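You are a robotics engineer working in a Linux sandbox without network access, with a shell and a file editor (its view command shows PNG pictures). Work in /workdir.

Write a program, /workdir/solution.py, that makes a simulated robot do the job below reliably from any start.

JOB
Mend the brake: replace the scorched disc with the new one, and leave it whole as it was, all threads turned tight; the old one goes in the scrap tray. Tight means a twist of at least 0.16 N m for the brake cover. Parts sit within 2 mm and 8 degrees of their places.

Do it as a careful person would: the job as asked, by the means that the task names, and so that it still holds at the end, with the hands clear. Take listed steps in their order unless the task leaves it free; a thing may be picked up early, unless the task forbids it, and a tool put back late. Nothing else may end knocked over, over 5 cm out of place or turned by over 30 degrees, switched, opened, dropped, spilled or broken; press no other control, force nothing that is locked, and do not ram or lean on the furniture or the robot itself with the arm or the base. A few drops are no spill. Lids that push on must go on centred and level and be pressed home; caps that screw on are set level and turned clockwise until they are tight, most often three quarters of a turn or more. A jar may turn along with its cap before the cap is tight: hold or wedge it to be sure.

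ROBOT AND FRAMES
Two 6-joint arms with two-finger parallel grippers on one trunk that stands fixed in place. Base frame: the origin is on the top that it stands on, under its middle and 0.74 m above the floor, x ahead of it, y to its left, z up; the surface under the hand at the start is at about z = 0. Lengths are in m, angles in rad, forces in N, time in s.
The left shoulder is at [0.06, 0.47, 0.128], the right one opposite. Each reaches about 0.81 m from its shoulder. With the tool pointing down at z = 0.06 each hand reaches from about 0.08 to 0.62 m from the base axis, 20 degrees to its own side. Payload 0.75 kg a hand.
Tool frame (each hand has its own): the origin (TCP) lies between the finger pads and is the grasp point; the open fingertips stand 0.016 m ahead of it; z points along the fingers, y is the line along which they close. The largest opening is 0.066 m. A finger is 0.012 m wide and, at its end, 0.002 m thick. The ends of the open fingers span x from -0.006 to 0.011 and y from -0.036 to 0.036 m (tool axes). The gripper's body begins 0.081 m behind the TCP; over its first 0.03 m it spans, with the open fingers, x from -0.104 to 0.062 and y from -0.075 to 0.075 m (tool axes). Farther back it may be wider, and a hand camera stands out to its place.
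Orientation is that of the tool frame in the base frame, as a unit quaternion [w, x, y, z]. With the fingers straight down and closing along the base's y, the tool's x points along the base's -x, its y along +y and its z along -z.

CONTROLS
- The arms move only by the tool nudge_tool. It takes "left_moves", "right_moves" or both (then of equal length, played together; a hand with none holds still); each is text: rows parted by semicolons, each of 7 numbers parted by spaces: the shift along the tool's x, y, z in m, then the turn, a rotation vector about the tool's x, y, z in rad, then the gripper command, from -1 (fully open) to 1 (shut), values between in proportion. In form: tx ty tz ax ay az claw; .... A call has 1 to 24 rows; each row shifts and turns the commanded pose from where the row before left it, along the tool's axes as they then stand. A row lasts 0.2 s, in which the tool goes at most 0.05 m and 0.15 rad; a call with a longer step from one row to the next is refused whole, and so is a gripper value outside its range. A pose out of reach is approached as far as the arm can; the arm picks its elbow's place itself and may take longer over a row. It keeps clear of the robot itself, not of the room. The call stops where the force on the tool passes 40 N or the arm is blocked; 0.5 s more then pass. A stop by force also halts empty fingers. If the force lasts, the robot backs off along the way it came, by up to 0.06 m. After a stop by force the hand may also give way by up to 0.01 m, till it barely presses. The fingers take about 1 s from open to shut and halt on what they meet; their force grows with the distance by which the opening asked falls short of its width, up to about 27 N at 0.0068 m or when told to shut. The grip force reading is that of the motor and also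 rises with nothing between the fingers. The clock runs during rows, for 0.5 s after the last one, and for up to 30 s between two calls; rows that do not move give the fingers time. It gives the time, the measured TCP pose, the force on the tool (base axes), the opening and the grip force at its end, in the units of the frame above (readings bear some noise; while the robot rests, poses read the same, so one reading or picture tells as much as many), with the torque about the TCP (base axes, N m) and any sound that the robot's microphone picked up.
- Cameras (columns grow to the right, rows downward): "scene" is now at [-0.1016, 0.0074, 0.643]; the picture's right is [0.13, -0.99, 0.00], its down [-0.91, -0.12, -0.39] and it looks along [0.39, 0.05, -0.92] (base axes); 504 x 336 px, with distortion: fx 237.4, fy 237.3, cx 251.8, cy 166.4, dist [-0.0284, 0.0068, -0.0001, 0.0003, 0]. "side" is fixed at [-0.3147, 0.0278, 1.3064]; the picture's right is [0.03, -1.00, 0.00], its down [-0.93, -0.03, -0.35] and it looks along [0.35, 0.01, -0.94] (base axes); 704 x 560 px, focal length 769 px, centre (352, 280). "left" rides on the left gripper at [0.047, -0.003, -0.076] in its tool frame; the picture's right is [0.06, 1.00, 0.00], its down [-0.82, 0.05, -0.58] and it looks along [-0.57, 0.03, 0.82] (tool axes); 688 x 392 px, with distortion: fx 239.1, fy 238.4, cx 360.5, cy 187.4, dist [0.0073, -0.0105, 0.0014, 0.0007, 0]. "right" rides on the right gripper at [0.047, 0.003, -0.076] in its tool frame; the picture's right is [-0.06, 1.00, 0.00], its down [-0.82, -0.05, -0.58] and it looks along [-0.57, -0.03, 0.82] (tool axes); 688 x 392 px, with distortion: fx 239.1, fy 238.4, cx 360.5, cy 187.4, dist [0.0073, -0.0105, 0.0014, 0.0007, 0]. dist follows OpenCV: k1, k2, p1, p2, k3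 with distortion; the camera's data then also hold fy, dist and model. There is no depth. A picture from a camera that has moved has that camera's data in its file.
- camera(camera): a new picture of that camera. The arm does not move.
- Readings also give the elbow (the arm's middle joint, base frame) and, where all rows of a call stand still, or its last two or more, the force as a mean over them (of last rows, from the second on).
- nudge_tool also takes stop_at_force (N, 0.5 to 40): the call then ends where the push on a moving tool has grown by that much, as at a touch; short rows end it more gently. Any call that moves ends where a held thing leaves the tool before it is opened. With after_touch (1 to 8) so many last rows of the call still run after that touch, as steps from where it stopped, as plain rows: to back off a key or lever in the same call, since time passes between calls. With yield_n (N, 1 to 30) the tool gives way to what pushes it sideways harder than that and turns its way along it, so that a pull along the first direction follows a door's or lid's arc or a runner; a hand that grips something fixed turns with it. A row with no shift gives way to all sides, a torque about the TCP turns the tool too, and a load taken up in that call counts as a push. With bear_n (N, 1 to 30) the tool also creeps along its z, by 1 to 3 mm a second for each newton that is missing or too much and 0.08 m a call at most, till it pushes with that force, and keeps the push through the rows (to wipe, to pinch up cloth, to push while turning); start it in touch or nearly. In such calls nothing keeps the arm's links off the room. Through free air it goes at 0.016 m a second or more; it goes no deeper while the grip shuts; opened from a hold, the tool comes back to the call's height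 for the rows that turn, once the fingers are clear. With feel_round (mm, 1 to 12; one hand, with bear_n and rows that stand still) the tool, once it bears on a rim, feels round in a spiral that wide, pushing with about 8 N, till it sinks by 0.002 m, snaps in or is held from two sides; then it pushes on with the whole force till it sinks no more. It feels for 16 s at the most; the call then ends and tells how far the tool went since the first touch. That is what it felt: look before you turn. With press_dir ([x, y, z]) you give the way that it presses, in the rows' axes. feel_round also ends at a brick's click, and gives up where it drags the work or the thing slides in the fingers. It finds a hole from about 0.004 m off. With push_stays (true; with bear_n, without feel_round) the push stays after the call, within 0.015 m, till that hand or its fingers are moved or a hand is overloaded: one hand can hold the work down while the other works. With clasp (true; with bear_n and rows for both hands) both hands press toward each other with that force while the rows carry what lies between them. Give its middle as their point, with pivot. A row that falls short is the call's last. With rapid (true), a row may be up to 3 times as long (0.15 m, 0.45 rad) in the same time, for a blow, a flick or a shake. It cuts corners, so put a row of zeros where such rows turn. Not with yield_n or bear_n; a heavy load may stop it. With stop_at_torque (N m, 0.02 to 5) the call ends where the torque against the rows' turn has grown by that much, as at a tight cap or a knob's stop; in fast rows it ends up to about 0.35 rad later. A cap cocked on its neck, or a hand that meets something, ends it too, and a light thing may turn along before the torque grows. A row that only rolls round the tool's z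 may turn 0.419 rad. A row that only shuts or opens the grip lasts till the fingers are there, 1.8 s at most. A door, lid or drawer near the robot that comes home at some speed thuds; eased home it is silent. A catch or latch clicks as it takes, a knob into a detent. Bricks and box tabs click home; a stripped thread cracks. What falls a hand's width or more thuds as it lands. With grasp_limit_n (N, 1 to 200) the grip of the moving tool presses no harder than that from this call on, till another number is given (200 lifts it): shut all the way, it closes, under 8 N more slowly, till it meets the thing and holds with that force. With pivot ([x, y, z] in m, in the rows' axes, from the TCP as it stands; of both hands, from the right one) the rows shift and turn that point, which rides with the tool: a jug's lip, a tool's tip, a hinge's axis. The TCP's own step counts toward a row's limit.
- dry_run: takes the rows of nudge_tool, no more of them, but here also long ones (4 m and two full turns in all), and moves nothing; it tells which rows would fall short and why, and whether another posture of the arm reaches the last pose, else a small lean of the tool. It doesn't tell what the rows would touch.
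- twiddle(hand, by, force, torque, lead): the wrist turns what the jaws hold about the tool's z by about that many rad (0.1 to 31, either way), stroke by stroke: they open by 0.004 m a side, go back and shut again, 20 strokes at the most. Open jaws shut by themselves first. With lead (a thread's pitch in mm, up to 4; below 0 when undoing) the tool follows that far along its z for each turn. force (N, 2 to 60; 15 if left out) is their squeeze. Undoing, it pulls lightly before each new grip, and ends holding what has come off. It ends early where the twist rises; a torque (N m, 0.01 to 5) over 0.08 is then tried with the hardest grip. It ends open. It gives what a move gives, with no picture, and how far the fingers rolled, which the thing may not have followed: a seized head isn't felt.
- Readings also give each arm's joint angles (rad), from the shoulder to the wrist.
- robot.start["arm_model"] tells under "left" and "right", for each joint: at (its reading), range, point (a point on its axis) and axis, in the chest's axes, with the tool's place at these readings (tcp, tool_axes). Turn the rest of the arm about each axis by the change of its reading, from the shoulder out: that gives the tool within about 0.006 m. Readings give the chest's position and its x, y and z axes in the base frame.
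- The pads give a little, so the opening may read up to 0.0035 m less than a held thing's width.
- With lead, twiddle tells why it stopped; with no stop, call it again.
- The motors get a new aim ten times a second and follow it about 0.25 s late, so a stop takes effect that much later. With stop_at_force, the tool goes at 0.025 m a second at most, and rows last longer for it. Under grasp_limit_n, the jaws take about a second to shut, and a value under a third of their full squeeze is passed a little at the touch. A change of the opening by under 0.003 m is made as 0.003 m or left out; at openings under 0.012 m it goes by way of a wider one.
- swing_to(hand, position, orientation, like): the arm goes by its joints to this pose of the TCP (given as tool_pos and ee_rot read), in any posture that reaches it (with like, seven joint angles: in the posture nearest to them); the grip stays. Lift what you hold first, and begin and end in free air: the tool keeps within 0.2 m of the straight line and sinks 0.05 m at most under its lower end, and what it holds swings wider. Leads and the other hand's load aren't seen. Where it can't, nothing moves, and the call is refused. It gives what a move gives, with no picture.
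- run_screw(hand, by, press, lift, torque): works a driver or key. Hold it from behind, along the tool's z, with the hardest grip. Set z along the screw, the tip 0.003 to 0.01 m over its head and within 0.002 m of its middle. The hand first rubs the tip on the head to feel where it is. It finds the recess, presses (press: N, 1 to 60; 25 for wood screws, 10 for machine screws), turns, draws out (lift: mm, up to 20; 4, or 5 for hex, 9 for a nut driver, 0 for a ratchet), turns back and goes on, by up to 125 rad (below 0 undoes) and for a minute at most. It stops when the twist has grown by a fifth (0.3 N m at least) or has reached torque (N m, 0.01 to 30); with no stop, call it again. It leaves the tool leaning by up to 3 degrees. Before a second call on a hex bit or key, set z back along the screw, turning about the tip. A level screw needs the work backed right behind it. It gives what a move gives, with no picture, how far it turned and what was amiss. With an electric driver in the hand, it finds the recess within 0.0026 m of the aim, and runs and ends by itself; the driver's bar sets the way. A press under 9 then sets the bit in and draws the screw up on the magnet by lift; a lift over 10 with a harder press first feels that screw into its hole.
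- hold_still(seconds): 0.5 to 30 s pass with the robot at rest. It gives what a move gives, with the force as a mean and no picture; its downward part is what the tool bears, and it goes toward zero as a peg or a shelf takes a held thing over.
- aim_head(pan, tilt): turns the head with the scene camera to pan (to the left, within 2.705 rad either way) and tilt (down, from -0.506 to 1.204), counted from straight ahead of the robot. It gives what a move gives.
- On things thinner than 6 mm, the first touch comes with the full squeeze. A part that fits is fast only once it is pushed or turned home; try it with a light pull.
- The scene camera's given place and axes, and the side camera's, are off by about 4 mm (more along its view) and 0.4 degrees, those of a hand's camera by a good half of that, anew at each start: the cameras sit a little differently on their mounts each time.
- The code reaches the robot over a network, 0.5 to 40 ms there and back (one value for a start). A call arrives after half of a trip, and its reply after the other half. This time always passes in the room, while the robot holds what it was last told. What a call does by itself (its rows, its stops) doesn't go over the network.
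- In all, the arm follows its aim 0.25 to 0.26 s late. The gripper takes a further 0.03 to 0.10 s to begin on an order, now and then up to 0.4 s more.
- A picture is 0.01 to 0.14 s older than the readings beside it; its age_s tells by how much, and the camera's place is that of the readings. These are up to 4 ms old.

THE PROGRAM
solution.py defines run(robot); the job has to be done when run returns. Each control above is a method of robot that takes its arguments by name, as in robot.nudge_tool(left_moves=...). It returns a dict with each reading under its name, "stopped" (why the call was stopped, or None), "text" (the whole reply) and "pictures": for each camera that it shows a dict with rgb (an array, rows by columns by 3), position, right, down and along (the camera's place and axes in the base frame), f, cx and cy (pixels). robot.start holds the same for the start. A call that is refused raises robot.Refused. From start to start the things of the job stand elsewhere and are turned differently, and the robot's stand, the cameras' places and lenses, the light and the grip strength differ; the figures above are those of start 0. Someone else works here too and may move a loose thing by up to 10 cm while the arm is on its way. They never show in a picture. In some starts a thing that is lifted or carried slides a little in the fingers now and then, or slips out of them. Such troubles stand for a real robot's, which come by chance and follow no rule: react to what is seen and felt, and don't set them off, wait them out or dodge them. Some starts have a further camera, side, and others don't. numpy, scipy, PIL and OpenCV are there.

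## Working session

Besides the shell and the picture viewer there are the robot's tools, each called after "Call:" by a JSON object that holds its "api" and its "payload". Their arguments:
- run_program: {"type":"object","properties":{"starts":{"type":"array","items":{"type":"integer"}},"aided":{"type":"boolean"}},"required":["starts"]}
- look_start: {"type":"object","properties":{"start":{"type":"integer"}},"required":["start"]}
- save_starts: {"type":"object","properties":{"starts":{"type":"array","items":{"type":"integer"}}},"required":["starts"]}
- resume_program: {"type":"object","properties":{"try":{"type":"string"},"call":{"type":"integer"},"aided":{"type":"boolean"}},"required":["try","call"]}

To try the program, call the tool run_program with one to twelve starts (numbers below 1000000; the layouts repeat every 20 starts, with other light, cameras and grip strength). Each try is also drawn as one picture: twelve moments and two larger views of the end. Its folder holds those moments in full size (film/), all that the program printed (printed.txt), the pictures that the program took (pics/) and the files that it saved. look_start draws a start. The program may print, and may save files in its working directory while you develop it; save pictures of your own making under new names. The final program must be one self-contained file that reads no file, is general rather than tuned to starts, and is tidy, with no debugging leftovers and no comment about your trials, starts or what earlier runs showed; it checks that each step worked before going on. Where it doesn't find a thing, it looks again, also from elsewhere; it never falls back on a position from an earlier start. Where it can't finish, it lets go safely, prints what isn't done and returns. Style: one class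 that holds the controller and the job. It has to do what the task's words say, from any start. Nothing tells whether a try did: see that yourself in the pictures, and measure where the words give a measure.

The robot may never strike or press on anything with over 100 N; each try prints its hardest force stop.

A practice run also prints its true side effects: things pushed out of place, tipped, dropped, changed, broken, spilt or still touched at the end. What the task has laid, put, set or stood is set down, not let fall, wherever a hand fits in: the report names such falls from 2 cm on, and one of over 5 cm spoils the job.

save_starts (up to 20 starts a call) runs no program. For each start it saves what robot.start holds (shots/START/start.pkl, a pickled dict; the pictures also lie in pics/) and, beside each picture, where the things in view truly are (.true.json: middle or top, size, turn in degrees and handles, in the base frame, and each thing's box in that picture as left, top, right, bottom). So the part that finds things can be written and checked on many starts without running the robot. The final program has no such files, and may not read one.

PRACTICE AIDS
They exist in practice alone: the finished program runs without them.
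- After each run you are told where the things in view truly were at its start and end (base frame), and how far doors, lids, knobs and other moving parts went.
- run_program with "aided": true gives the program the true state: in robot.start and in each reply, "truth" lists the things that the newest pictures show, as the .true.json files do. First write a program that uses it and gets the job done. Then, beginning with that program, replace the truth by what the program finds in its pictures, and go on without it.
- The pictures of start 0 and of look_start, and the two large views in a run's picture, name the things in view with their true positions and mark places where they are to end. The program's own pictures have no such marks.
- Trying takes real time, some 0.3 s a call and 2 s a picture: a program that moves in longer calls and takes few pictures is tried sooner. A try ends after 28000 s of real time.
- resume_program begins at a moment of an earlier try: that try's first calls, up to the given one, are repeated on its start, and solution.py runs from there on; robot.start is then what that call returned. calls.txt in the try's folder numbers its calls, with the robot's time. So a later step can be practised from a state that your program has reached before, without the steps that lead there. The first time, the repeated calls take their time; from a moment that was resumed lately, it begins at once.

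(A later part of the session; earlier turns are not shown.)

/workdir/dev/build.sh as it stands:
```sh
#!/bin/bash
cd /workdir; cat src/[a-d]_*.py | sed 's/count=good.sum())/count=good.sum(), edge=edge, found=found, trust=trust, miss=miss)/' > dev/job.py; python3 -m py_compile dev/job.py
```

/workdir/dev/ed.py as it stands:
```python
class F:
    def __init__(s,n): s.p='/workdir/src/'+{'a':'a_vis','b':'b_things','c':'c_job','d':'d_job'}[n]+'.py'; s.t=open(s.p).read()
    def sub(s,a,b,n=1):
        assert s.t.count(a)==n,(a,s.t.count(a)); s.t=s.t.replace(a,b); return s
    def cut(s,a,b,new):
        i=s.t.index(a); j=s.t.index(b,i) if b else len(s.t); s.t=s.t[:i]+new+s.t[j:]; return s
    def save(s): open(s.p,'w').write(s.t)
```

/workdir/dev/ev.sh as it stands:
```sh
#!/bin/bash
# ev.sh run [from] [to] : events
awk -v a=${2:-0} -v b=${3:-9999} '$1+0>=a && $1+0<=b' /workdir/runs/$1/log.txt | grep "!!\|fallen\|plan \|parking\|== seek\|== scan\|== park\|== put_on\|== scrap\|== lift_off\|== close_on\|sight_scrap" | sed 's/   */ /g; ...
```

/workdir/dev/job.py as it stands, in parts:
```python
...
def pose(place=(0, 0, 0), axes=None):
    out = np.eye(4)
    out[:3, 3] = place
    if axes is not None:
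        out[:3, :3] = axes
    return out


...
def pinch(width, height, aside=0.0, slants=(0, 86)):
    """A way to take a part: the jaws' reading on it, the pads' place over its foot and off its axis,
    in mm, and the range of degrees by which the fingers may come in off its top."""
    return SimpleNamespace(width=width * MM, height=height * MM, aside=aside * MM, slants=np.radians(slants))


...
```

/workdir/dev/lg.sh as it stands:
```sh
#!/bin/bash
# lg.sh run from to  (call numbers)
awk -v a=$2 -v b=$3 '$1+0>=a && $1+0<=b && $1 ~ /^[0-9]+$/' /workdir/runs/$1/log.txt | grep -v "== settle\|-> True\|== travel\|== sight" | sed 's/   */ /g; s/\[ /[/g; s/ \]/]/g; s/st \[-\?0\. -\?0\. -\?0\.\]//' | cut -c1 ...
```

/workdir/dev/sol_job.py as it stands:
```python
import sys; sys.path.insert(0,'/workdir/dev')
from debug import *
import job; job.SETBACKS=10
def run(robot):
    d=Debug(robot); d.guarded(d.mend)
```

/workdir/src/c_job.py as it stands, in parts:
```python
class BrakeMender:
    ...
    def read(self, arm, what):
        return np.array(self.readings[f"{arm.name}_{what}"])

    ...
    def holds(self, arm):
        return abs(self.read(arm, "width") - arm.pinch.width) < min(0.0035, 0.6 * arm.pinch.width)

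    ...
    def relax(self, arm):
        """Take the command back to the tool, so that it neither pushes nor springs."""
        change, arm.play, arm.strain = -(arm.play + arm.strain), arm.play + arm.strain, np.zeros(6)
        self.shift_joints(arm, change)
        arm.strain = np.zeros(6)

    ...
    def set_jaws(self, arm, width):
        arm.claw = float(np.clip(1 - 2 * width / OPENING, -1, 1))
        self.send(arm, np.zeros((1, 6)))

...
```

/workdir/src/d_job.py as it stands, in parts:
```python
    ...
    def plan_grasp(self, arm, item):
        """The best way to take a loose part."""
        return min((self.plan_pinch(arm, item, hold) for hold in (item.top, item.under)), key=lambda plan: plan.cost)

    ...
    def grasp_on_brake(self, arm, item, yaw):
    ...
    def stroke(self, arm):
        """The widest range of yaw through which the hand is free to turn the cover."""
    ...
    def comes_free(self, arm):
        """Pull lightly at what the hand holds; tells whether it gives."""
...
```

View /workdir/runs/032_start65/film.png

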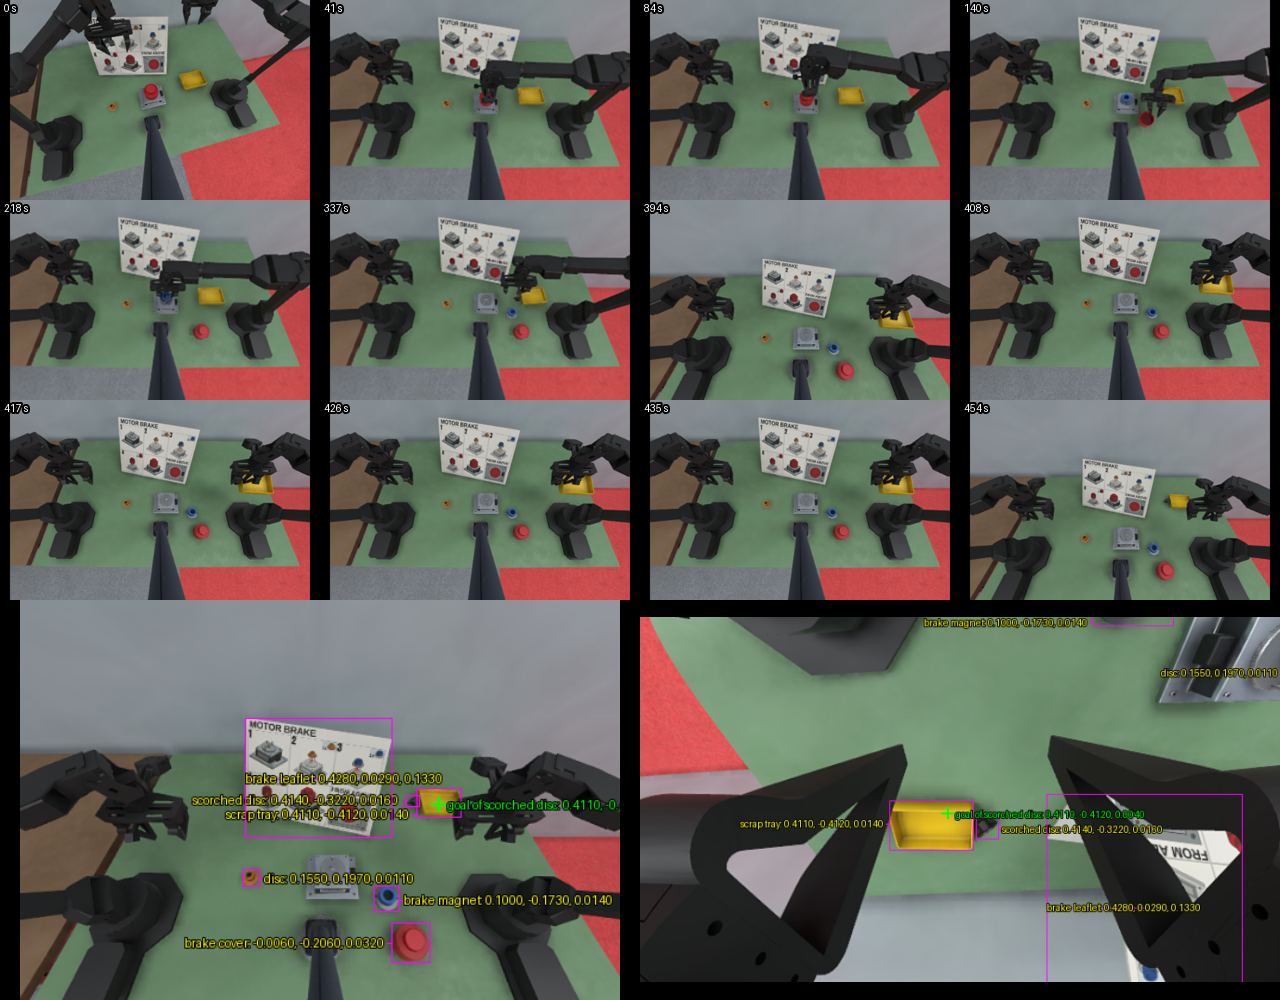

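```bash
cd /workdir; dev/lg.sh 032_start65 238 246 150 | grep ">" | tail -5; python3 - <<'E'
import glob,re,collections
W=collections.defaultdict(list)
for d in glob.glob('runs/02[6-9]_*')+glob.glob('runs/03[12]_*'):
    try: L=open(d+'/log.txt').read().split('\n')
    except: continue
    plan=None;cur=None
    for i,l in enumerate(L):
        m=re.search(r'plan \w+ (.*?) (table|askew).* w(\d+) ',l)
        if m: plan=(m.group(2),m.group(3))
        if '== grasp_on_brake' in l: plan=('brake','')
        m=re.search(r'== close_on \w+ (.*) t=',l)
        if m:
            w0=None
            for k in L[i+1:i+30]:
                x=re.search(r' w ([\d.]+)',k)
                if x:
                    w=float(x.group(1))
                    if w0 is None: w0=w
                    elif w<w0-4: W[(m.group(1),)+plan].append(w); break
for k,v in sorted(W.items()):
    v=sorted(v); print(k,len(v),v if len(v)<14 else (v[:5],v[len(v)//2],v[-5:]))
E
dev/lg.sh 032_start70 236 246 150 | grep ">"; dev/ev.sh 032_start70 0 236 120 | grep "parking\|DROP\|fallen" | head -20
```

```text
 241 > r 6 [28.5 -183.1 30.2] tilt[9.6 2.4] yaw 14.4 F [0.4 -0.2 2.6] Mz 0.02 w 66.0  
 242 > r 1 [27.9 -183.8 30.1] tilt[9.7 2.6] yaw 14.6 F [-0.1 -1.8 4.4] Mz -0.01 w 46.8  
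 243 > r 6 [27.8 -182.4 79.7] tilt[9.7 2.4] yaw 14.8 F [0.8 0. -5.] Mz -0.03 w 42.1  T(189 -213 68 y176.0 t121) 
 245 > r 5 [34.4 -279.3 143.5] tilt[-0. -0.6] yaw 9.6 F [2.4 3.6 -1.4] Mz -0.08 w 42.1  T(197 -311 132 y176.0 t130) 
 246 -> False
('cover', 'askew', '3') 9 [3.2, 3.5, 3.6, 3.9, 3.9, 4.1, 4.2, 4.2, 4.3]
('cover', 'askew', '4') 13 [3.6, 3.6, 3.8, 4.0, 4.2, 4.2, 4.3, 4.3, 4.5, 4.6, 4.7, 4.7, 5.0]
('cover', 'askew', '42') 22 ([39.4, 42.2, 42.2, 42.2, 42.3], 42.4, [42.5, 42.6, 42.6, 42.8, 43.1])
('cover', 'brake', '') 472 ([42.2, 42.2, 42.2, 42.2, 42.2], 42.6, [43.0, 43.0, 43.0, 43.0, 43.1])
('cover', 'table', '42') 62 ([42.2, 42.3, 42.3, 42.3, 42.3], 42.6, [42.9, 42.9, 42.9, 43.0, 43.0])
('magnet', 'askew', '20') 6 [20.5, 20.6, 21.0, 21.0, 21.5, 21.5]
('magnet', 'askew', '44') 10 [42.2, 42.2, 42.2, 42.3, 42.6, 42.6, 42.6, 43.1, 43.5, 43.7]
('magnet', 'brake', '') 66 ([43.3, 43.3, 43.3, 43.3, 43.3], 43.6, [43.7, 43.7, 43.7, 43.7, 43.7])
('magnet', 'table', '44') 63 ([42.2, 42.2, 42.2, 42.2, 42.2], 43.5, [43.7, 43.7, 43.7, 43.7, 43.9])
('new disc', 'askew', '24') 3 [23.8, 23.9, 24.4]
('new disc', 'table', '24') 68 ([23.5, 23.5, 23.6, 23.6, 23.6], 23.8, [23.9, 23.9, 23.9, 23.9, 24.1])
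('scorched disc', 'askew', '24') 11 [23.6, 23.6, 23.8, 23.8, 39.9, 40.0, 40.2, 40.4, 40.4, 40.6, 41.6]
('scorched disc', 'askew', '44') 6 [43.7, 43.9, 44.3, 44.6, 45.0, 46.8]
('scorched disc', 'brake', '') 56 ([23.6, 23.6, 23.6, 23.6, 23.6], 23.8, [23.8, 23.8, 23.8, 23.9, 23.9])
('scorched disc', 'table', '24') 614 ([23.5, 23.5, 23.5, 23.5, 23.5], 23.5, [23.8, 23.8, 23.8, 23.8, 24.1])
 237 > r 6 [4.9 -309.4 54.4] tilt[19.8 1.8] yaw 6.3 F [-0.6 -1. 0.5] Mz -0.02 w 65.7  
 238 > r 6 [4.9 -309.4 54.4] tilt[19.8 1.8] yaw 6.3 F [-0.8 -1.4 1.] Mz 0.00 w 65.7  
 239 > r 6 [4.8 -309.3 54.] tilt[19.8 1.8] yaw 6.4 F [1.7 0. -0.3] Mz -0.01 w 65.7  
 240 > r 6 [4.7 -309.3 54.] tilt[19.8 1.8] yaw 6.4 F [1.4 -0.2 0.7] Mz -0.09 w 65.7  
 241 > r 6 [4.7 -309.4 54.] tilt[19.8 1.8] yaw 6.4 F [1.6 -1. 0.9] Mz -0.04 w 65.7  
 242 > r 6 [4.6 -309.4 53.9] tilt[19.8 1.8] yaw 6.4 F [0.1 0. 0.3] Mz -0.02 w 65.7  
 243 > r 6 [4.5 -309.4 53.9] tilt[19.9 1.8] yaw 6.4 F [0.3 0.8 0.3] Mz -0.03 w 65.7  
 244 > r 6 [4.5 -309.5 53.9] tilt[19.9 1.8] yaw 6.4 F [0.6 1. 0.2] Mz -0.06 w 65.7  
 245 > r 6 [4.4 -309.5 53.8] tilt[19.9 1.8] yaw 6.4 F [0.2 0.6 0.7] Mz -0.05 w 65.7  
 246 > r 6 [4.3 -309.5 53.8] tilt[19.9 1.9] yaw 6.4 F [0.2 0.2 0.] Mz -0.04 w 65.7  
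 79 parking [180. -280. 67.3] [0. 0.] room 35
 80 !! DROP cover [3.5 -36.7 116.6] tilt[-0.4 -0.2] yaw -63.6
 88 fallen cover of 32: 1.00 n67 lean 1 low -0.9 mid [213.6 -348.8 30.8] T(213 -348 32 y152.0 t0)
 91 fallen cover of 4: 0.97 n85 lean 1 low -0.5 mid [216.7 -337.7 31.4] T(213 -348 32 y152.0 t0)
 104 parking [200. -180. 25.1] [0. 0.] room 35
 106 !! DROP magnet [9.2 -78.4 105.7] tilt[-0.4 -0.8] yaw -0.3
 112 fallen magnet of 54: 0.82 n224 lean 1 low -2.5 mid [146.3 -351.3 11.5] T(146 -352 14 y-158.0 t0)
 115 fallen magnet of 33: 0.79 n221 lean 1 low -3.1 mid [144.4 -346.8 11.1] T(146 -352 14 y-158.0 t0)
 159 !! DROP new disc [-4.1 0.9 96.] tilt[-0. -0.] yaw 89.8
 169 fallen new disc of 10: 0.90 n176 lean 0 low -1.0 mid [169.9 139.6 9.] T(170 138 11 y17.0 t0)
 172 fallen new disc of 5: 0.95 n210 lean 0 low 1.3 mid [174.2 140.3 11.3] T(170 138 11 y17.0 t0)
```

```bash
cd /workdir; grep -n "force\|stopped\|passed" runs/032_start95/log.txt | cut -c1-230 | head; dev/ev.sh 032_start95 60 200 130 | grep -v "plan left" | head -40
```

```text
216: 112          > r 15 [-14.9 -23.5 125.1] tilt[ 2.   5.5] yaw 59.2 F [-1.3 -6.7 -0.2] Mz 0.07 w 0.0 st [ 0.  0.  0.]  stopped in row 9 (right hand): the force on the tool passed its limit at 53 N (the readings are from after th
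949: 454      > r 24 [ -0.1  -0.1 119.6] tilt[-0.2 -0.1] yaw 163.6 F [-1.3 -1.   0.2] Mz -0.40 w 42.4 st [ 0.  0.  0.] T(155 -80 86 y-29.0 t0) stopped in row 8 (right hand): the torque grew by the amount asked; the commanded pose 
 66 == close_on right cover
 78 == park right
 78 parking [220. -240. 66.3] [0. 0.] room 35
 79 !! DROP cover [2.5 -4.5 110.3] tilt[-0.1 -0.2] yaw -34.7
 79 !! practice drop of the cover
 79 == seek cover
 79 == seek_on_brake right cover
 84 == lift_off right cover
 89 == close_on right cover
 108 == close_on right cover
 112 !! the cover left the fingers
 115 == seek cover
 115 == seek_on_brake right cover
 119 == lift_off right cover
 124 == close_on right cover
 135 == park right
 135 parking [220. -240. 67.1] [0. 0.] room 35
 136 !! DROP cover [11.1 -23.9 116.1] tilt[-0.2 0.6] yaw -63.7
 136 !! practice drop of the cover
 136 == seek cover
 136 == seek_on_brake right cover
 141 == scan cover
 144 fallen cover none T(273 -326 32 y125.0 t0)
 147 == scan cover
 150 fallen cover of 4: 1.00 n94 lean 1 low -1.3 mid [270.5 -331.6 30.7] T(273 -326 32 y125.0 t0)
 153 fallen cover of 4: 1.00 n88 lean 1 low -0.9 mid [270.4 -331.7 30.8] T(273 -326 32 y125.0 t0)
 153 == lift_off right magnet
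 159 == close_on right magnet
 167 == park right
 167 parking [240. -220. 25.8] [-90. 0.] room 35
 168 !! DROP magnet [21. -31.2 106.] tilt[-0.3 0.8] yaw -19.6
 168 !! practice drop of the magnet
 171 == seek magnet
 171 == seek_on_brake right magnet
 175 == scan magnet
 178 fallen magnet of 100: 0.41 n122 lean 65 low 12.1 mid [156.6 -169.7 46.8] T(166 -168 33 y-65.0 t52)
 181 fallen magnet of 100: 0.44 n105 lean 35 low 4.4 mid [156.8 -165.7 33.8] T(166 -168 33 y-65.0 t52)
 184 == scan magnet
 187 fallen magnet of 100: 0.74 n259 lean 54 low -1.0 mid [159.3 -173.4 32.6] T(166 -168 33 y-65.0 t52)
 190 fallen magnet of 100: 0.45 n99 lean 116 low -6.6 mid [163.4 -174.9 19.1] T(166 -168 33 y-65.0 t52)
```

```bash
cd /workdir; dev/lg.sh 032_start95 79 135 200 | grep -v "fit brake\|err \|== grasp\|== step" | cut -c1-175 | head -70
```

```text
 79 !! DROP cover [2.5 -4.5 110.3] tilt[-0.1 -0.2] yaw -34.7
 79 !! practice drop of the cover
 79 == recover t=102
 79 == seek cover t=102
 79 == seek_on_brake right cover t=102
 80 > r 1 [3.1 -10. 186.4] tilt[-0.5 -1.3] yaw -137.0 F [1.4 5.7 0.6] Mz 0.06 w 65.6  
 81 > r 16 [3.5 -8.4 193.9] tilt[-0.4 0.7] yaw 111.2 F [-1.5 -6.1 -2.7] Mz 0.09 w 65.6  
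 82 > r 16 [0.8 -0.8 199.7] tilt[0.2 0.] yaw 0.1 F [0.6 -2. -1.1] Mz 0.10 w 65.6 st [-1.5 3.1 -0.5] 
 84 fit cover s9 1.00 n78 [-0. 0. 57.6] tilt[0. 0.] yaw -0.0 T(155 -80 91 y163.0 t0)
 84 == bring cover brake t=110
 84 == lift_off right cover t=110
 84 == unscrew right t=110
 84 == stroke right t=110
 84 -> (np.float64(-1.5500000000000167), np.float64(4.249999999999962))
 85 > r 1 [0.3 -0.4 199.9] tilt[0. -0.3] yaw 0.1 F [0.4 -1.9 -0.6] Mz 0.08 w 65.6  
 86 > r 14 [-0.6 0.6 165.1] tilt[-0.3 0.] yaw -89.6 F [1.2 0.4 2.] Mz 0.09 w 65.6  
 88 > r 4 [-0.4 0.5 151.4] tilt[-0.2 0.2] yaw -89.5 F [0.9 0. 1.8] Mz -0.01 w 65.6  
 89 fit cover s9 1.00 n93 [-0.3 -0. 58.2] tilt[-0. -0.] yaw 0.0 T(155 -80 91 y163.0 t0)
 89 == close_on right cover t=116
 90 > r 6 [-2.2 0.7 124.6] tilt[0.4 0.] yaw -89.5 F [-1. 0.8 2.1] Mz -0.03 w 65.6  
 91 > r 3 [-2.1 0.3 125.1] tilt[0.2 -0.2] yaw -89.3 F [0.5 6.4 -0.1] Mz -0.09 w 65.6  
 92 > r 3 [-0.8 -0.5 124.9] tilt[0.1 0.1] yaw -89.2 F [-1.7 -4.8 -1.1] Mz -0.04 w 65.6  
 93 > r 1 [-0.1 -0.3 124.6] tilt[0.1 0.2] yaw -89.2 F [-1.9 -5.3 -0.3] Mz -0.05 w 42.8  
 94 > r 2 [-0.1 -0.3 124.7] tilt[0.1 0.2] yaw -89.2 F [-0.1 -0.1 0.1] Mz -0.03 w 42.8  T(155 -80 91 y163.0 t0) 
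 95 > r 15 [2.6 4.6 128.6] tilt[-0.2 -1.2] yaw -117.3 F [0.9 8. 3.8] Mz -0.05 w 39.4  T(154 -84 93 y172.0 t4) 
 95 == comes_free right t=126
 96 > r 2 [1. 2.7 132.2] tilt[-0. -0.7] yaw -117.1 F [1. 5.1 -5.] Mz -0.03 w 39.2  T(152 -85 96 y171.0 t7) 
 97 > r 2 [0.4 1.3 131.3] tilt[0. -0.4] yaw -117.0 F [1.4 6.6 -0.1] Mz -0.03 w 39.2  T(152 -86 95 y171.0 t9) 
 97 -> False
 97 == let_go right t=128
 98 > r 2 [-0.2 0.5 130.6] tilt[0.1 -0.2] yaw -117.0 F [1. 6. 0.1] Mz -0.03 w 39.2  
 99 > r 1 [-0.4 0.8 130.8] tilt[0.2 -0.2] yaw -117.0 F [-0.5 -1.7 -0.8] Mz 0.01 w 52.0  
 100 > r 4 [-0.2 -3.6 155.6] tilt[0.1 1.] yaw -116.8 F [0.2 1.6 -2.5] Mz -0.04 w 52.0  
 101 > r 1 [-0.4 -3.4 156.3] tilt[0.1 0.9] yaw -116.6 F [0.1 0.9 -2.8] Mz -0.05 w 66.0 st [-0.3 3.9 3.2] 
 102 > r 15 [-0.6 -3.1 158.2] tilt[0. 0.7] yaw -88.4 F [0.3 1.7 -1.4] Mz 0.08 w 66.0 st [-0.3 3.9 3.2] 
 103 > r 1 [-0.5 -2.7 158.4] tilt[0.1 0.6] yaw -88.5 F [1.3 4.3 -0.5] Mz 0.06 w 66.0 st [-0.3 3.9 3.2] 
 104 > r 3 [-0.2 -2.8 194.6] tilt[0. 0.5] yaw -89.2 F [0.2 -0.8 -2.5] Mz 0.08 w 66.0 st [-0.4 3.6 3.2] 
 105 > r 3 [0.3 0.5 171.] tilt[-0.1 -0.1] yaw -89.7 F [0.8 0.6 1.5] Mz 0.08 w 66.0 st [-0.1 5.4 6.] 
 107 > r 4 [0.6 0.7 157.9] tilt[0. 0.4] yaw -89.7 F [0.6 0.6 1.5] Mz 0.06 w 66.0  
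 108 fit cover s9 1.00 n90 [-0.2 0. 58.4] tilt[-0. 0.] yaw -0.0 T(155 -80 91 y174.0 t0)
 108 == close_on right cover t=142
 109 > r 7 [-0.4 0.8 126.3] tilt[0.2 0.] yaw -89.4 F [-0.7 0.2 2.4] Mz -0.04 w 66.0  
 110 > r 1 [-0.4 0.8 125.4] tilt[-0. 0.1] yaw -89.0 F [0.6 0.1 4.2] Mz -0.14 w 42.6  
 111 > r 2 [-0.3 0.8 125.5] tilt[0. 0.] yaw -89.2 F [0.4 2. 2.6] Mz -0.03 w 42.6  T(155 -80 91 y174.0 t0) 
 112 > r 15 [-14.9 -23.5 125.1] tilt[2. 5.5] yaw 59.2 F [-1.3 -6.7 -0.2] Mz 0.07 w 0.0  stopped in row 9 (right hand): the force on the tool passed its limit at 53 N (the read
 112 !! the cover left the fingers
 112 == recover t=148
 113 > r 2 [-14.9 -23.4 125.1] tilt[1.9 5.4] yaw 59.2 F [-2.2 -6.4 1.4] Mz 0.00 w 0.0  
 114 > r 3 [-13.6 -21.1 138.4] tilt[2.1 4.7] yaw 59.0 F [-0.4 0.3 -3.1] Mz -0.01 w 0.0  
 115 > r 3 [-12.8 -23.4 155.8] tilt[1.8 5.3] yaw 59.1 F [0.5 1. -2.3] Mz 0.03 w 0.0 st [-0.4 -2.5 1.7] 
 115 == seek cover t=151
 115 == seek_on_brake right cover t=151
 116 > r 1 [-13.1 -23. 157.8] tilt[1.7 5.2] yaw 59.2 F [0. -0.7 -2.5] Mz 0.02 w 66.0 st [-1.9 -2.3 1.7] 
 117 > r 10 [-0.7 -0.4 197.] tilt[0.1 0.3] yaw 0.2 F [-2.3 -5.2 -1.9] Mz 0.06 w 66.0 st [-2. -2.4 1.6] 
 119 fit cover s9 1.00 n85 [0. -0. 57.6] tilt[-0. -0.] yaw -0.0 T(155 -80 91 y171.0 t0)
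 119 == bring cover brake t=156
 119 == lift_off right cover t=156
 119 == unscrew right t=156
 119 == stroke right t=156
 119 -> (np.float64(-1.5500000000000167), np.float64(4.249999999999962))
 120 > r 1 [-0.8 -0. 197.2] tilt[-0.1 0.1] yaw 0.1 F [-1.1 -4.5 -2.1] Mz 0.06 w 66.0  
 121 > r 14 [-0.6 1.4 166.8] tilt[0.1 -0.1] yaw -89.0 F [0.2 1.1 1.5] Mz 0.07 w 66.0  
 123 > r 4 [-0. -0.5 150.3] tilt[-0.2 0.1] yaw -89.6 F [0.9 0.5 2.6] Mz 0.06 w 66.0  
 124 fit cover s9 1.00 n93 [-0.2 -0. 58.3] tilt[-0. 0.] yaw 0.0 T(155 -80 91 y171.0 t0)
 124 == close_on right cover t=161
 125 > r 6 [0.4 -0.7 123.9] tilt[-0.1 0.2] yaw -89.7 F [-0.8 0.4 2.8] Mz -0.06 w 66.0  
 126 > r 4 [-0.2 -0.7 125.3] tilt[0.1 0.3] yaw -89.4 F [0.1 1.2 -1.2] Mz -0.03 w 66.0  
 127 > r 1 [-0.2 -0.4 126.4] tilt[0. 0.2] yaw -89.3 F [-0.2 -0.6 -0.7] Mz 0.05 w 42.4  
 128 > r 2 [-0. -0.1 126.4] tilt[0. 0.1] yaw -89.3 F [-1.3 1.3 0.9] Mz -0.01 w 42.4  T(155 -80 91 y171.0 t0) 
 129 > r 15 [-0.2 -0.1 126.2] tilt[0. 0.1] yaw -117.8 F [-0.1 1.7 -0.4] Mz -0.06 w 42.4  T(155 -80 91 y143.0 t0) 
```

```bash
cd /workdir; dev/ev.sh 032_start89 0 999 130 | grep -A14 "DROP scorched" | grep -v "plan left"; n=$(grep "scorched disc left" runs/032_start89/log.txt | head -1 | awk '{print $1}'); dev/lg.sh 032_start89 $((n-7)) $((n+8)) 200 | grep ">\|!!\|scrap"
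```

```text
 238 !! DROP scorched disc [-74. -175.6 120.8] tilt[-0.1 -0.5] yaw -16.6
 238 !! practice drop of the scorched disc
 241 == seek scorched disc
 241 == scan scorched disc
 244 == sight_scrap
 244 fallen scorched disc of 72: 0.85 n94 lean 179 low 0.5 mid [229.9 -77.1 10.5] T(226 -76 11 y116.0 t180)
 247 fallen scorched disc of 216: 0.87 n98 lean 151 low -2.5 mid [229.1 -79.6 12.2] T(226 -76 11 y116.0 t180)
 251 plan right scorched disc askew [230.3 -80.8 26.6] [-43.4 40.] cost 13.89 w44 room -2 False
 251 plan right scorched disc askew [230.3 -80.8 26.6] [-43.4 40.] cost 13.89 w44 room -2 False
 254 fallen scorched disc of 209: 0.71 n79 lean 133 low -2.3 mid [218.8 -78.4 12.9] T(226 -76 11 y116.0 t180)
 254 plan right scorched disc askew [225.1 -82.9 27.6] [-35.7 10.] cost 16.39 w44 room -7 False
 257 fallen scorched disc of 229: 0.84 n102 lean 178 low 0.9 mid [225.4 -78.2 11.1] T(226 -76 11 y116.0 t180)
 257 plan right scorched disc askew [225.6 -78.2 28.6] [-90. 0.] cost 4.16 w44 room 20 False
 260 fallen scorched disc of 25: 0.90 n101 lean 179 low 1.1 mid [227. -77.4 11.3] T(226 -76 11 y116.0 t180)
 267 > r 3 [-26.6 -96.8 56.3] tilt[-0.2 -0.3] yaw -89.0 F [-1.9 -5.5 0.6] Mz 0.04 w 66.0  
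 269 > r 7 [-27.1 -95.1 29.2] tilt[0.2 0.1] yaw -93.5 F [0.4 -0.1 1.9] Mz 0.08 w 66.0  
 270 > r 1 [-27.5 -95. 28.9] tilt[0. 0.1] yaw -93.6 F [0.4 0. 4.3] Mz 0.00 w 44.6  
 271 > r 7 [-28.8 -96.2 77.5] tilt[0.3 0.3] yaw -93.5 F [0.2 0.4 -3.6] Mz 0.02 w 44.6  T(223 -77 59 y116.0 t180) 
 272 == scrap right t=462
 273 > r 12 [-49.5 -135.4 107.9] tilt[0. -0.6] yaw -64.0 F [0.4 -0.4 -0.3] Mz 0.02 w 0.0  stopped in row 5 (right hand): the held thing left the tool; the commanded pose is now the measured one 
 273 !! the scorched disc left the fingers
 274 > r 2 [-49.5 -135.4 107.9] tilt[0. -0.6] yaw -64.0 F [-0.2 -1. -0.3] Mz 0.01 w 0.0  
 275 > r 3 [-49.5 -135.7 121.7] tilt[-0.1 -0.5] yaw -64.0 F [0.1 -0.3 -2.5] Mz -0.03 w 0.0  
 276 > r 3 [-49.7 -135.9 138.3] tilt[-0.1 -0.5] yaw -64.0 F [0.3 -0.1 -2.8] Mz -0.01 w 0.0 st [0.1 0.2 1.2] 
 277 > r 1 [-49.6 -136.2 139.9] tilt[-0.1 -0.4] yaw -64.0 F [0.5 0.3 -2.6] Mz 0.02 w 66.0 st [-0.2 0.6 1.5] 
 278 > r 2 [-51.5 -134.7 126.6] tilt[0.2 0.2] yaw -59.1 F [0.1 -1.5 0.7] Mz -0.04 w 66.0 st [-0.2 0.7 1.5] 
 279 -> False
 280 > r 1 [-52. -134.8 125.8] tilt[0.3 0.4] yaw -59.0 F [-0.2 -0.4 0.5] Mz -0.06 w 66.0  
 281 > r 2 [-37.9 -125.6 128.5] tilt[0.2 0.1] yaw -58.9 F [-0.8 -2. -0.8] Mz -0.03 w 66.0  
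```

```bash
cd /workdir; dev/ev.sh 032_start89 273 330 130 | grep -v "plan left" | head -20; dev/lg.sh 032_start89 279 284 200 | grep -i "sight_scrap\|->\|fallen" | head
```

```text
 273 !! the scorched disc left the fingers
 276 == seek scorched disc
 276 == scan scorched disc
 279 == sight_scrap
 279 fallen scorched disc of 140: 0.83 n91 lean 153 low 2.3 mid [215.2 -106.1 16.7] T(214 -105 15 y124.0 t157)
 282 fallen scorched disc of 108: 0.85 n95 lean 151 low 2.8 mid [214.6 -105.7 17.4] T(214 -105 15 y124.0 t157)
 286 plan right scorched disc askew [217.3 -100.8 33.7] [60.5 10.] cost 8.29 w44 room 7 False
 286 plan right scorched disc askew [217.3 -100.8 33.7] [60.5 10.] cost 8.29 w44 room 7 False
 290 fallen scorched disc of 229: 0.85 n93 lean 157 low 1.1 mid [215.8 -107.2 15.] T(214 -105 15 y124.0 t157)
 290 plan right scorched disc askew [217.5 -102.6 31.7] [69.8 10.] cost 6.63 w44 room 11 False
 292 fallen scorched disc of 25: 0.85 n94 lean 157 low 1.6 mid [215.9 -107.1 15.5] T(214 -105 15 y124.0 t157)
 292 plan right scorched disc askew [217.6 -102.5 32.2] [69.4 10.] cost 6.66 w44 room 11 False
 292 == close_on right scorched disc
 296 == scrap right
 312 == sight_scrap
 312 plan right new disc table [59.7 100.2 23.] [75.1 0.] cost 4.55 w24 room 13 True
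 320 == close_on left new disc
 324 == park left
 324 parking [300. 320. 19.7] [0. 20.1] room 35
 279 -> False
 279 fallen scorched disc of 140: 0.83 n91 lean 153 low 2.3 mid [215.2 -106.1 16.7] T(214 -105 15 y124.0 t157)
 282 fallen scorched disc of 108: 0.85 n95 lean 151 low 2.8 mid [214.6 -105.7 17.4] T(214 -105 15 y124.0 t157)
```

```bash
cd /workdir; dev/lg.sh 032_start89 292 313 170 | grep -v "fit \|err " | head -40; dev/ev.sh 032_start89 312 345 130 | grep plan
```

```text
 292 fallen scorched disc of 25: 0.85 n94 lean 157 low 1.6 mid [215.9 -107.1 15.5] T(214 -105 15 y124.0 t157)
 292 plan right scorched disc askew [217.6 -102.5 32.2] [69.4 10.] cost 6.66 w44 room 11 False
 292 == close_on right scorched disc t=513
 293 > r 6 [-35.2 -122.1 32.] tilt[3.1 9.4] yaw 71.0 F [0.9 1.6 2.5] Mz 0.03 w 66.0  
 294 > r 1 [-35.3 -122.3 31.3] tilt[3.2 9.4] yaw 70.8 F [0.3 0.6 2.8] Mz -0.03 w 44.3  
 295 > r 7 [-35.4 -121.6 80.4] tilt[3.4 9.9] yaw 70.8 F [0.1 0.5 -3.5] Mz -0.06 w 44.3  T(214 -105 64 y125.0 t157) 
 296 == step t=520
 296 == bring scorched disc tray t=520
 296 == scrap right t=520
 297 > r 14 [-85.8 -200.5 144.4] tilt[-0.3 -0.7] yaw -18.6 F [1.9 4.2 -0.7] Mz 0.06 w 44.3  T(162 -177 127 y34.0 t167) 
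 299 > r 4 [-85.8 -207.2 82.6] tilt[0.1 0.3] yaw -19.3 F [-0.8 0.2 1.4] Mz 0.03 w 44.3  T(161 -184 65 y33.0 t167) 
 300 == set_down right t=525
 301 > r 8 [-75. -208. 44.] tilt[-0.1 0.1] yaw -19.1 F [-0.8 1.2 1.1] Mz -0.11 w 44.3  T(173 -184 26 y33.0 t168) 
 301 == lower right t=527
 302 > r 2 [-74. -209.9 40.1] tilt[-0.1 0.1] yaw -19.1 F [-0.3 0.1 1.6] Mz -0.07 w 44.3  T(173 -186 22 y32.0 t168) 
 303 > r 2 [-73.9 -209.6 36.7] tilt[-0.1 0.1] yaw -19.1 F [-0.7 0.7 1.2] Mz -0.07 w 44.3  T(174 -186 18 y33.0 t168) 
 304 > r 2 [-73.9 -209.4 34.9] tilt[-0.1 -0.] yaw -19.2 F [-1.1 -0.9 6.8] Mz 0.03 w 44.3  T(174 -186 17 y32.0 t168) 
 305 > r 2 [-74. -208.7 32.7] tilt[-0.1 -0.2] yaw -19.2 F [-1.1 -0.2 7.3] Mz -0.03 w 43.7  T(176 -186 15 y28.0 t179) 
 306 > r 2 [-74.3 -208.7 31.3] tilt[-0.1 -0.4] yaw -19.2 F [-1.3 -0.9 14.8] Mz -0.03 w 43.7  T(176 -186 14 y27.0 t180) 
 306 == let_go right t=532
 307 > r 2 [-74.2 -208.4 31.3] tilt[-0.1 -0.5] yaw -18.8 F [-0.6 0.6 6.6] Mz -0.08 w 43.7  
 308 > r 1 [-74.2 -208.4 31.3] tilt[-0.2 -0.5] yaw -18.8 F [0.8 0.4 -0.1] Mz 0.06 w 54.6  
 309 > r 4 [-74.8 -209.2 57.9] tilt[-0.1 -0.] yaw -18.9 F [0. -0.5 -2.8] Mz -0.03 w 54.6  
 310 > r 1 [-74.9 -207. 60.3] tilt[-0. -1.] yaw -18.9 F [0.2 2. -1.9] Mz -0.07 w 65.7 st [-0. 0.8 1.7] 
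 311 > r 4 [-75.4 -209.3 87.7] tilt[-0.1 -0.5] yaw -18.9 F [-0.3 1.4 -3.6] Mz -0.07 w 65.7 st [-0.1 0.6 1.7] 
 312 == step t=538
 312 == bring new disc brake t=538
 312 plan left new disc table [59.7 100.2 23.] [75.1 0.] cost 3.00 w24 room 13 True
 312 plan right new disc table [59.7 100.2 23.] [75.1 0.] cost 4.55 w24 room 13 True
 313 > r 8 [-79.2 -352.5 217.4] tilt[0.3 0.3] yaw 1.2 F [-0.8 0. -2.3] Mz -0.03 w 65.7 st [-0.4 1.3 3.6] 
 313 == pick_up left new disc t=541
 313 plan left new disc table [59.7 100.2 23.] [75.1 0.] cost 3.00 w24 room 13 True
 312 plan left new disc table [59.7 100.2 23.] [75.1 0.] cost 3.00 w24 room 13 True
 312 plan right new disc table [59.7 100.2 23.] [75.1 0.] cost 4.55 w24 room 13 True
 313 plan left new disc table [59.7 100.2 23.] [75.1 0.] cost 3.00 w24 room 13 True
 316 plan left new disc table [55.3 103.3 22.1] [76.7 20.] cost 3.14 w24 room 38 False
 318 plan left new disc table [58.3 101. 22.8] [77.5 10.] cost 3.10 w24 room 28 False
 320 plan left new disc table [57.2 102.9 22.1] [77.3 20.] cost 3.13 w24 room 37 False
 344 plan left new disc table [298.5 319.8 23.] [-1.2 0.] cost 0.00 w24 room 33 True
 344 plan right new disc table [297. 314.6 21.5] [73.8 -50.] cost 144.77 w24 room -46 False
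 344 plan left new disc table [298.5 319.8 23.] [-1.2 0.] cost 0.00 w24 room 33 True
```

```bash
cd /workdir; cat > /tmp/e.py <<'E'
import sys; sys.path.insert(0,'/workdir/dev')
from ed import F
d=F('d')
d.sub("(skew > 1), 3 + spots[:, 4] ** 2 + righting)","(skew > 1), 5 + spots[:, 4] ** 2 + righting)")
d.sub('''        if not self.holds(arm):
            self.set_jaws(arm, hold.width + 0.024)''','''        if not self.holds(arm) or self.read(arm, "width") > hold.width + 0.0018:
            self.set_jaws(arm, hold.width + 0.024)''')
d.sub('''        low, high = self.stroke(arm)
        for _ in range(int(45 / (high - low)) + 1):
            self.grasp_on_brake(arm, self.cover, low)
            self.relax(arm)
''','''        low, high = self.stroke(arm)
        loose = self.cover.pose[2, 3] > self.cover.seat + 0.003
        for _ in range(int(45 / (high - low)) + 1):
            self.grasp_on_brake(arm, self.cover, low)
            self.relax(arm)
            if loose and self.comes_free(arm):
                return
''')
d.sub('''neighbour is not None and self.plan_grasp(arm, item).cramped:''','''neighbour is not None and (len(arm.misses) > 1 or self.plan_grasp(arm, item).cramped):''')
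d.sub("        item, height = arm.load, 0.11\n","        item = arm.load\n").sub("-0.012 * np.sin(yaw), height], yaw))","-0.012 * np.sin(yaw), 0.048], yaw))")
d.cut('''            off = np.hypot(*(self.tray.pose[:2, 3] - place[:2]))''','''        else:
            raise RuntimeError("the hand didn't come over the tray")''','''            elif np.hypot(*(self.tray.pose[:2, 3] - place[:2])) < 0.012:
                break
''').save()
F('b').sub("pinch(20, 3, 22, (135, 180))","pinch(21, 3, 22, (135, 180))").save()
E
python3 /tmp/e.py; dev/build.sh; grep -n "def scrap" -A22 src/d_job.py; cp dev/sol_job.py solution.py
```

```text
227:    def scrap(self, arm):
228-        """Set the scorched disc down in the middle of the tray."""
229-        item = arm.load
230-        floor = np.array([0, 0, self.hang(arm) + 0.004])
231-        for _ in range(6):
232-            place = self.tray.pose[:3, 3] + floor
233-            yaws = np.radians(np.arange(-360, 360, 10.0))
234-            skew = wrap(yaws - yaw_of(self.tray.pose) - np.pi / 2, np.pi)
235-            yaw = self.best_yaw(arm, place, yaws, 2 * skew ** 2, [self.tray])
236-            self.travel(arm, spots_of(place + [-0.012 * np.cos(yaw), -0.012 * np.sin(yaw), 0.048], yaw))
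237-            if not self.sight_loose(arm, self.tray):
238-                self.survey([self.tray])
239-            elif np.hypot(*(self.tray.pose[:2, 3] - place[:2])) < 0.012:
240-                break
241-        else:
242-            raise RuntimeError("the hand didn't come over the tray")
243-        self.set_down(arm, spots_of(self.tray.pose[:3, 3] + floor, yaw))
244-        self.rise(arm, 0.03)
245-        if not self.sight_scrap(self.look(arm)):
246-            self.lose(item)
247-
248-    def line_up(self, arm, frame, within):
249-        """Bring what the hand holds to a frame over the brake, checking by sight."""
```

Call:
{"api": "run_program", "payload": {"starts": [200,201,202,203,204,205,206,207,208,209,210,211], "aided": true}}

```text
start 200: the program ran to its end; ended at 470 s after 385 calls; force stops 0; side effects: none; picture: runs/033_start200/film.png
truly, at the start (base frame, m): disc middle [0.059, 0.17, 0.011], turned 77.0 degrees; brake cover middle [0.205, 0.07, 0.086], turned -90.0 degrees; brake tray top [0.136, -0.147, 0.004], turned -106.0 degrees; brake leaflet middle [0.486, 0.053, 0.133], turned -101.0 degrees; scrap tray middle [0.136, -0.147, 0.014], turned -106.0 degrees
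truly, at the end (base frame, m): disc middle [0.205, 0.07, 0.072], turned 90.0 degrees; brake cover middle [0.205, 0.07, 0.086], turned 37.0 degrees; scorched disc middle [0.134, -0.147, 0.015], turned -100.0 degrees; brake tray top [0.136, -0.147, 0.004], turned -106.0 degrees; scrap tray middle [0.136, -0.147, 0.014], turned -106.0 degrees; brake leaflet middle [0.486, 0.053, 0.133], turned -101.0 degrees
The brake is mended.
calls 385 real 350

start 201: the program ran to its end; ended at 462 s after 384 calls; force stops 0; side effects: none; picture: runs/033_start201/film.png
truly, at the start (base frame, m): disc middle [0.292, 0.144, 0.011], turned 61.0 degrees; brake cover middle [0.255, 0.02, 0.086], turned -90.0 degrees; brake tray top [0.158, -0.181, 0.004], turned -115.0 degrees; brake leaflet middle [0.518, 0.121, 0.133], turned -84.0 degrees; scrap tray middle [0.158, -0.181, 0.014], turned -115.0 degrees
truly, at the end (base frame, m): disc middle [0.255, 0.02, 0.072], turned 0.0 degrees; brake cover middle [0.255, 0.02, 0.086], turned 36.0 degrees; scorched disc middle [0.158, -0.181, 0.015], turned -109.0 degrees; brake tray top [0.158, -0.18, 0.004], turned -115.0 degrees; scrap tray middle [0.158, -0.18, 0.014], turned -115.0 degrees; brake leaflet middle [0.518, 0.121, 0.133], turned -84.0 degrees
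The brake is mended.
calls 384 real 353

start 202: the program ran to its end; ended at 625 s after 455 calls; force stops 0; side effects: none; picture: runs/033_start202/film.png
truly, at the start (base frame, m): disc middle [0.146, 0.113, 0.011], turned -116.0 degrees; brake cover middle [0.255, 0.02, 0.086], turned -90.0 degrees; brake tray top [0.17, -0.147, 0.004], turned -91.0 degrees; brake leaflet middle [0.43, 0.125, 0.133], turned -83.0 degrees; scrap tray middle [0.17, -0.147, 0.014], turned -91.0 degrees
truly, at the end (base frame, m): disc middle [0.255, 0.02, 0.072], turned -90.0 degrees; brake cover middle [0.255, 0.02, 0.086], turned 54.0 degrees; scorched disc middle [0.169, -0.148, 0.015], turned -88.0 degrees; brake tray top [0.17, -0.147, 0.004], turned -91.0 degrees; scrap tray middle [0.17, -0.147, 0.014], turned -91.0 degrees; brake leaflet middle [0.43, 0.125, 0.133], turned -83.0 degrees
Setback: the magnet left the fingers
The brake is mended.
calls 455 real 474

start 203: the program ran to its end; ended at 418 s after 339 calls; force stops 0; side effects: none; picture: runs/033_start203/film.png
truly, at the start (base frame, m): disc middle [0.262, 0.269, 0.011], turned -150.0 degrees; brake cover middle [0.205, 0.07, 0.086], turned -90.0 degrees; brake tray top [0.162, -0.138, 0.004], turned -76.0 degrees; brake leaflet middle [0.468, 0.037, 0.133], turned -96.0 degrees; scrap tray middle [0.162, -0.138, 0.014], turned -76.0 degrees
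truly, at the end (base frame, m): disc middle [0.205, 0.07, 0.072], turned -180.0 degrees; brake cover middle [0.205, 0.07, 0.086], turned 56.0 degrees; scorched disc middle [0.161, -0.139, 0.015], turned -81.0 degrees; brake tray top [0.162, -0.138, 0.004], turned -76.0 degrees; scrap tray middle [0.162, -0.138, 0.014], turned -76.0 degrees; brake leaflet middle [0.468, 0.037, 0.133], turned -96.0 degrees
The brake is mended.
calls 339 real 320

start 204: the program ran to its end; ended at 425 s after 336 calls; force stops 0; side effects: none; picture: runs/033_start204/film.png
truly, at the start (base frame, m): disc middle [0.199, 0.181, 0.011], turned 51.0 degrees; brake cover middle [0.205, -0.03, 0.086], turned -90.0 degrees; brake tray top [0.096, -0.163, 0.004], turned -112.0 degrees; brake leaflet middle [0.422, -0.032, 0.133], turned -91.0 degrees; scrap tray middle [0.096, -0.163, 0.014], turned -112.0 degrees
truly, at the end (base frame, m): disc middle [0.205, -0.03, 0.072], turned 90.0 degrees; brake magnet middle [0.205, -0.03, 0.079], turned -90.0 degrees; brake cover middle [0.205, -0.03, 0.086], turned -99.0 degrees; scorched disc middle [0.094, -0.161, 0.015], turned -111.0 degrees; brake tray top [0.096, -0.162, 0.004], turned -112.0 degrees; scrap tray middle [0.096, -0.162, 0.014], turned -112.0 degrees; brake leaflet middle [0.422, -0.032, 0.133], turned -91.0 degrees
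The brake is mended.
calls 336 real 321

start 205: the program ran to its end; ended at 438 s after 350 calls; force stops 0; side effects: none; picture: runs/033_start205/film.png
truly, at the start (base frame, m): disc middle [0.155, 0.197, 0.011], turned -177.0 degrees; brake cover middle [0.155, -0.03, 0.086], turned -90.0 degrees; brake tray top [0.201, -0.293, 0.004], turned -89.0 degrees; brake leaflet middle [0.428, 0.029, 0.133], turned -103.0 degrees; scrap tray middle [0.201, -0.293, 0.014], turned -89.0 degrees
truly, at the end (base frame, m): disc middle [0.155, -0.03, 0.072], turned 180.0 degrees; brake cover middle [0.155, -0.03, 0.086], turned -83.0 degrees; scorched disc middle [0.201, -0.294, 0.015], turned -92.0 degrees; brake tray top [0.202, -0.293, 0.004], turned -89.0 degrees; scrap tray middle [0.202, -0.293, 0.014], turned -89.0 degrees; brake leaflet middle [0.428, 0.029, 0.133], turned -103.0 degrees
The brake is mended.
calls 350 real 346

start 206: the program ran to its end; ended at 432 s after 334 calls; force stops 0; side effects: none; picture: runs/033_start206/film.png
truly, at the start (base frame, m): disc middle [0.221, 0.19, 0.011], turned 70.0 degrees; brake cover middle [0.155, 0.02, 0.086], turned -90.0 degrees; brake tray top [0.175, -0.239, 0.004], turned -95.0 degrees; brake leaflet middle [0.398, -0.015, 0.133], turned -84.0 degrees; scrap tray middle [0.175, -0.239, 0.014], turned -95.0 degrees
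truly, at the end (base frame, m): disc middle [0.155, 0.02, 0.072], turned -90.0 degrees; brake cover middle [0.155, 0.02, 0.086], turned 66.0 degrees; scorched disc middle [0.176, -0.238, 0.015], turned -90.0 degrees; brake tray top [0.175, -0.238, 0.004], turned -95.0 degrees; scrap tray middle [0.175, -0.238, 0.014], turned -95.0 degrees; brake leaflet middle [0.398, -0.015, 0.133], turned -84.0 degrees
The brake is mended.
calls 334 real 333

start 207: the program ran to its end; ended at 428 s after 350 calls; force stops 0; side effects: none; picture: runs/033_start207/film.png
truly, at the start (base frame, m): disc middle [0.098, 0.172, 0.011], turned -104.0 degrees; brake cover middle [0.205, 0.07, 0.086], turned -90.0 degrees; brake tray top [0.126, -0.131, 0.004], turned -59.0 degrees; brake leaflet middle [0.461, 0.024, 0.133], turned -87.0 degrees; scrap tray middle [0.126, -0.131, 0.014], turned -59.0 degrees
truly, at the end (base frame, m): disc middle [0.205, 0.07, 0.072], turned -90.0 degrees; brake cover middle [0.205, 0.07, 0.086], turned 58.0 degrees; scorched disc middle [0.126, -0.132, 0.015], turned -58.0 degrees; brake tray top [0.126, -0.131, 0.004], turned -59.0 degrees; scrap tray middle [0.126, -0.131, 0.014], turned -59.0 degrees; brake leaflet middle [0.461, 0.024, 0.133], turned -87.0 degrees
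The brake is mended.
calls 350 real 331

start 208: the program ran to its end; ended at 452 s after 361 calls; force stops 0; side effects: none; picture: runs/033_start208/film.png
truly, at the start (base frame, m): disc middle [0.176, 0.234, 0.011], turned -4.0 degrees; brake cover middle [0.155, 0.02, 0.086], turned -90.0 degrees; brake tray top [0.084, -0.242, 0.004], turned -57.0 degrees; brake leaflet middle [0.377, 0.027, 0.133], turned -75.0 degrees; scrap tray middle [0.084, -0.242, 0.014], turned -57.0 degrees
truly, at the end (base frame, m): disc middle [0.155, 0.02, 0.072], turned -90.0 degrees; brake cover middle [0.155, 0.02, 0.086], turned 37.0 degrees; scorched disc middle [0.085, -0.245, 0.015], turned -67.0 degrees; brake tray top [0.084, -0.242, 0.004], turned -57.0 degrees; scrap tray middle [0.084, -0.242, 0.014], turned -57.0 degrees; brake leaflet middle [0.377, 0.027, 0.133], turned -75.0 degrees
The brake is mended.
calls 361 real 344

start 209: the program ran to its end; ended at 489 s after 392 calls; force stops 0; side effects: none; picture: runs/033_start209/film.png
truly, at the start (base frame, m): disc middle [0.058, 0.099, 0.011], turned 77.0 degrees; brake cover middle [0.255, 0.02, 0.086], turned -90.0 degrees; brake tray top [0.178, -0.182, 0.004], turned -108.0 degrees; brake leaflet middle [0.521, 0.043, 0.133], turned -91.0 degrees; scrap tray middle [0.178, -0.182, 0.014], turned -108.0 degrees
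truly, at the end (base frame, m): disc middle [0.255, 0.02, 0.072], turned 1.0 degrees; brake cover middle [0.255, 0.02, 0.086], turned 62.0 degrees; scorched disc middle [0.177, -0.18, 0.015], turned -110.0 degrees; brake tray top [0.179, -0.181, 0.004], turned -108.0 degrees; scrap tray middle [0.179, -0.181, 0.014], turned -108.0 degrees
The brake is mended.
calls 392 real 368

start 210: the program ran to its end; ended at 434 s after 350 calls; force stops 0; side effects: none; picture: runs/033_start210/film.png
truly, at the start (base frame, m): disc middle [0.096, 0.128, 0.011], turned 81.0 degrees; brake cover middle [0.155, -0.03, 0.086], turned -90.0 degrees; brake tray top [0.037, -0.155, 0.004], turned -64.0 degrees; brake leaflet middle [0.418, -0.041, 0.133], turned -102.0 degrees; scrap tray middle [0.037, -0.155, 0.014], turned -64.0 degrees
truly, at the end (base frame, m): disc middle [0.155, -0.03, 0.072], turned 90.0 degrees; brake magnet middle [0.154, -0.03, 0.079], turned -90.0 degrees; brake cover middle [0.155, -0.03, 0.086], turned -78.0 degrees; scorched disc middle [0.037, -0.159, 0.015], turned -58.0 degrees; brake tray top [0.037, -0.155, 0.004], turned -64.0 degrees; scrap tray middle [0.037, -0.155, 0.014], turned -64.0 degrees; brake leaflet middle [0.418, -0.041, 0.133], turned -102.0 degrees
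The brake is mended.
calls 350 real 337

start 211: the program ran to its end; ended at 454 s after 356 calls; force stops 0; side effects: none; picture: runs/033_start211/film.png
truly, at the start (base frame, m): disc middle [0.198, 0.188, 0.011], turned 125.0 degrees; brake cover middle [0.255, 0.02, 0.086], turned -90.0 degrees; brake tray top [0.145, -0.199, 0.004], turned -56.0 degrees; brake leaflet middle [0.497, 0.004, 0.133], turned -87.0 degrees; scrap tray middle [0.145, -0.199, 0.014], turned -56.0 degrees
truly, at the end (base frame, m): disc middle [0.255, 0.02, 0.072], turned 90.0 degrees; brake cover middle [0.255, 0.02, 0.086], turned 65.0 degrees; scorched disc middle [0.144, -0.199, 0.015], turned -60.0 degrees; brake tray top [0.145, -0.199, 0.004], turned -56.0 degrees; scrap tray middle [0.145, -0.199, 0.014], turned -56.0 degrees
The brake is mended.
calls 356 real 332
```

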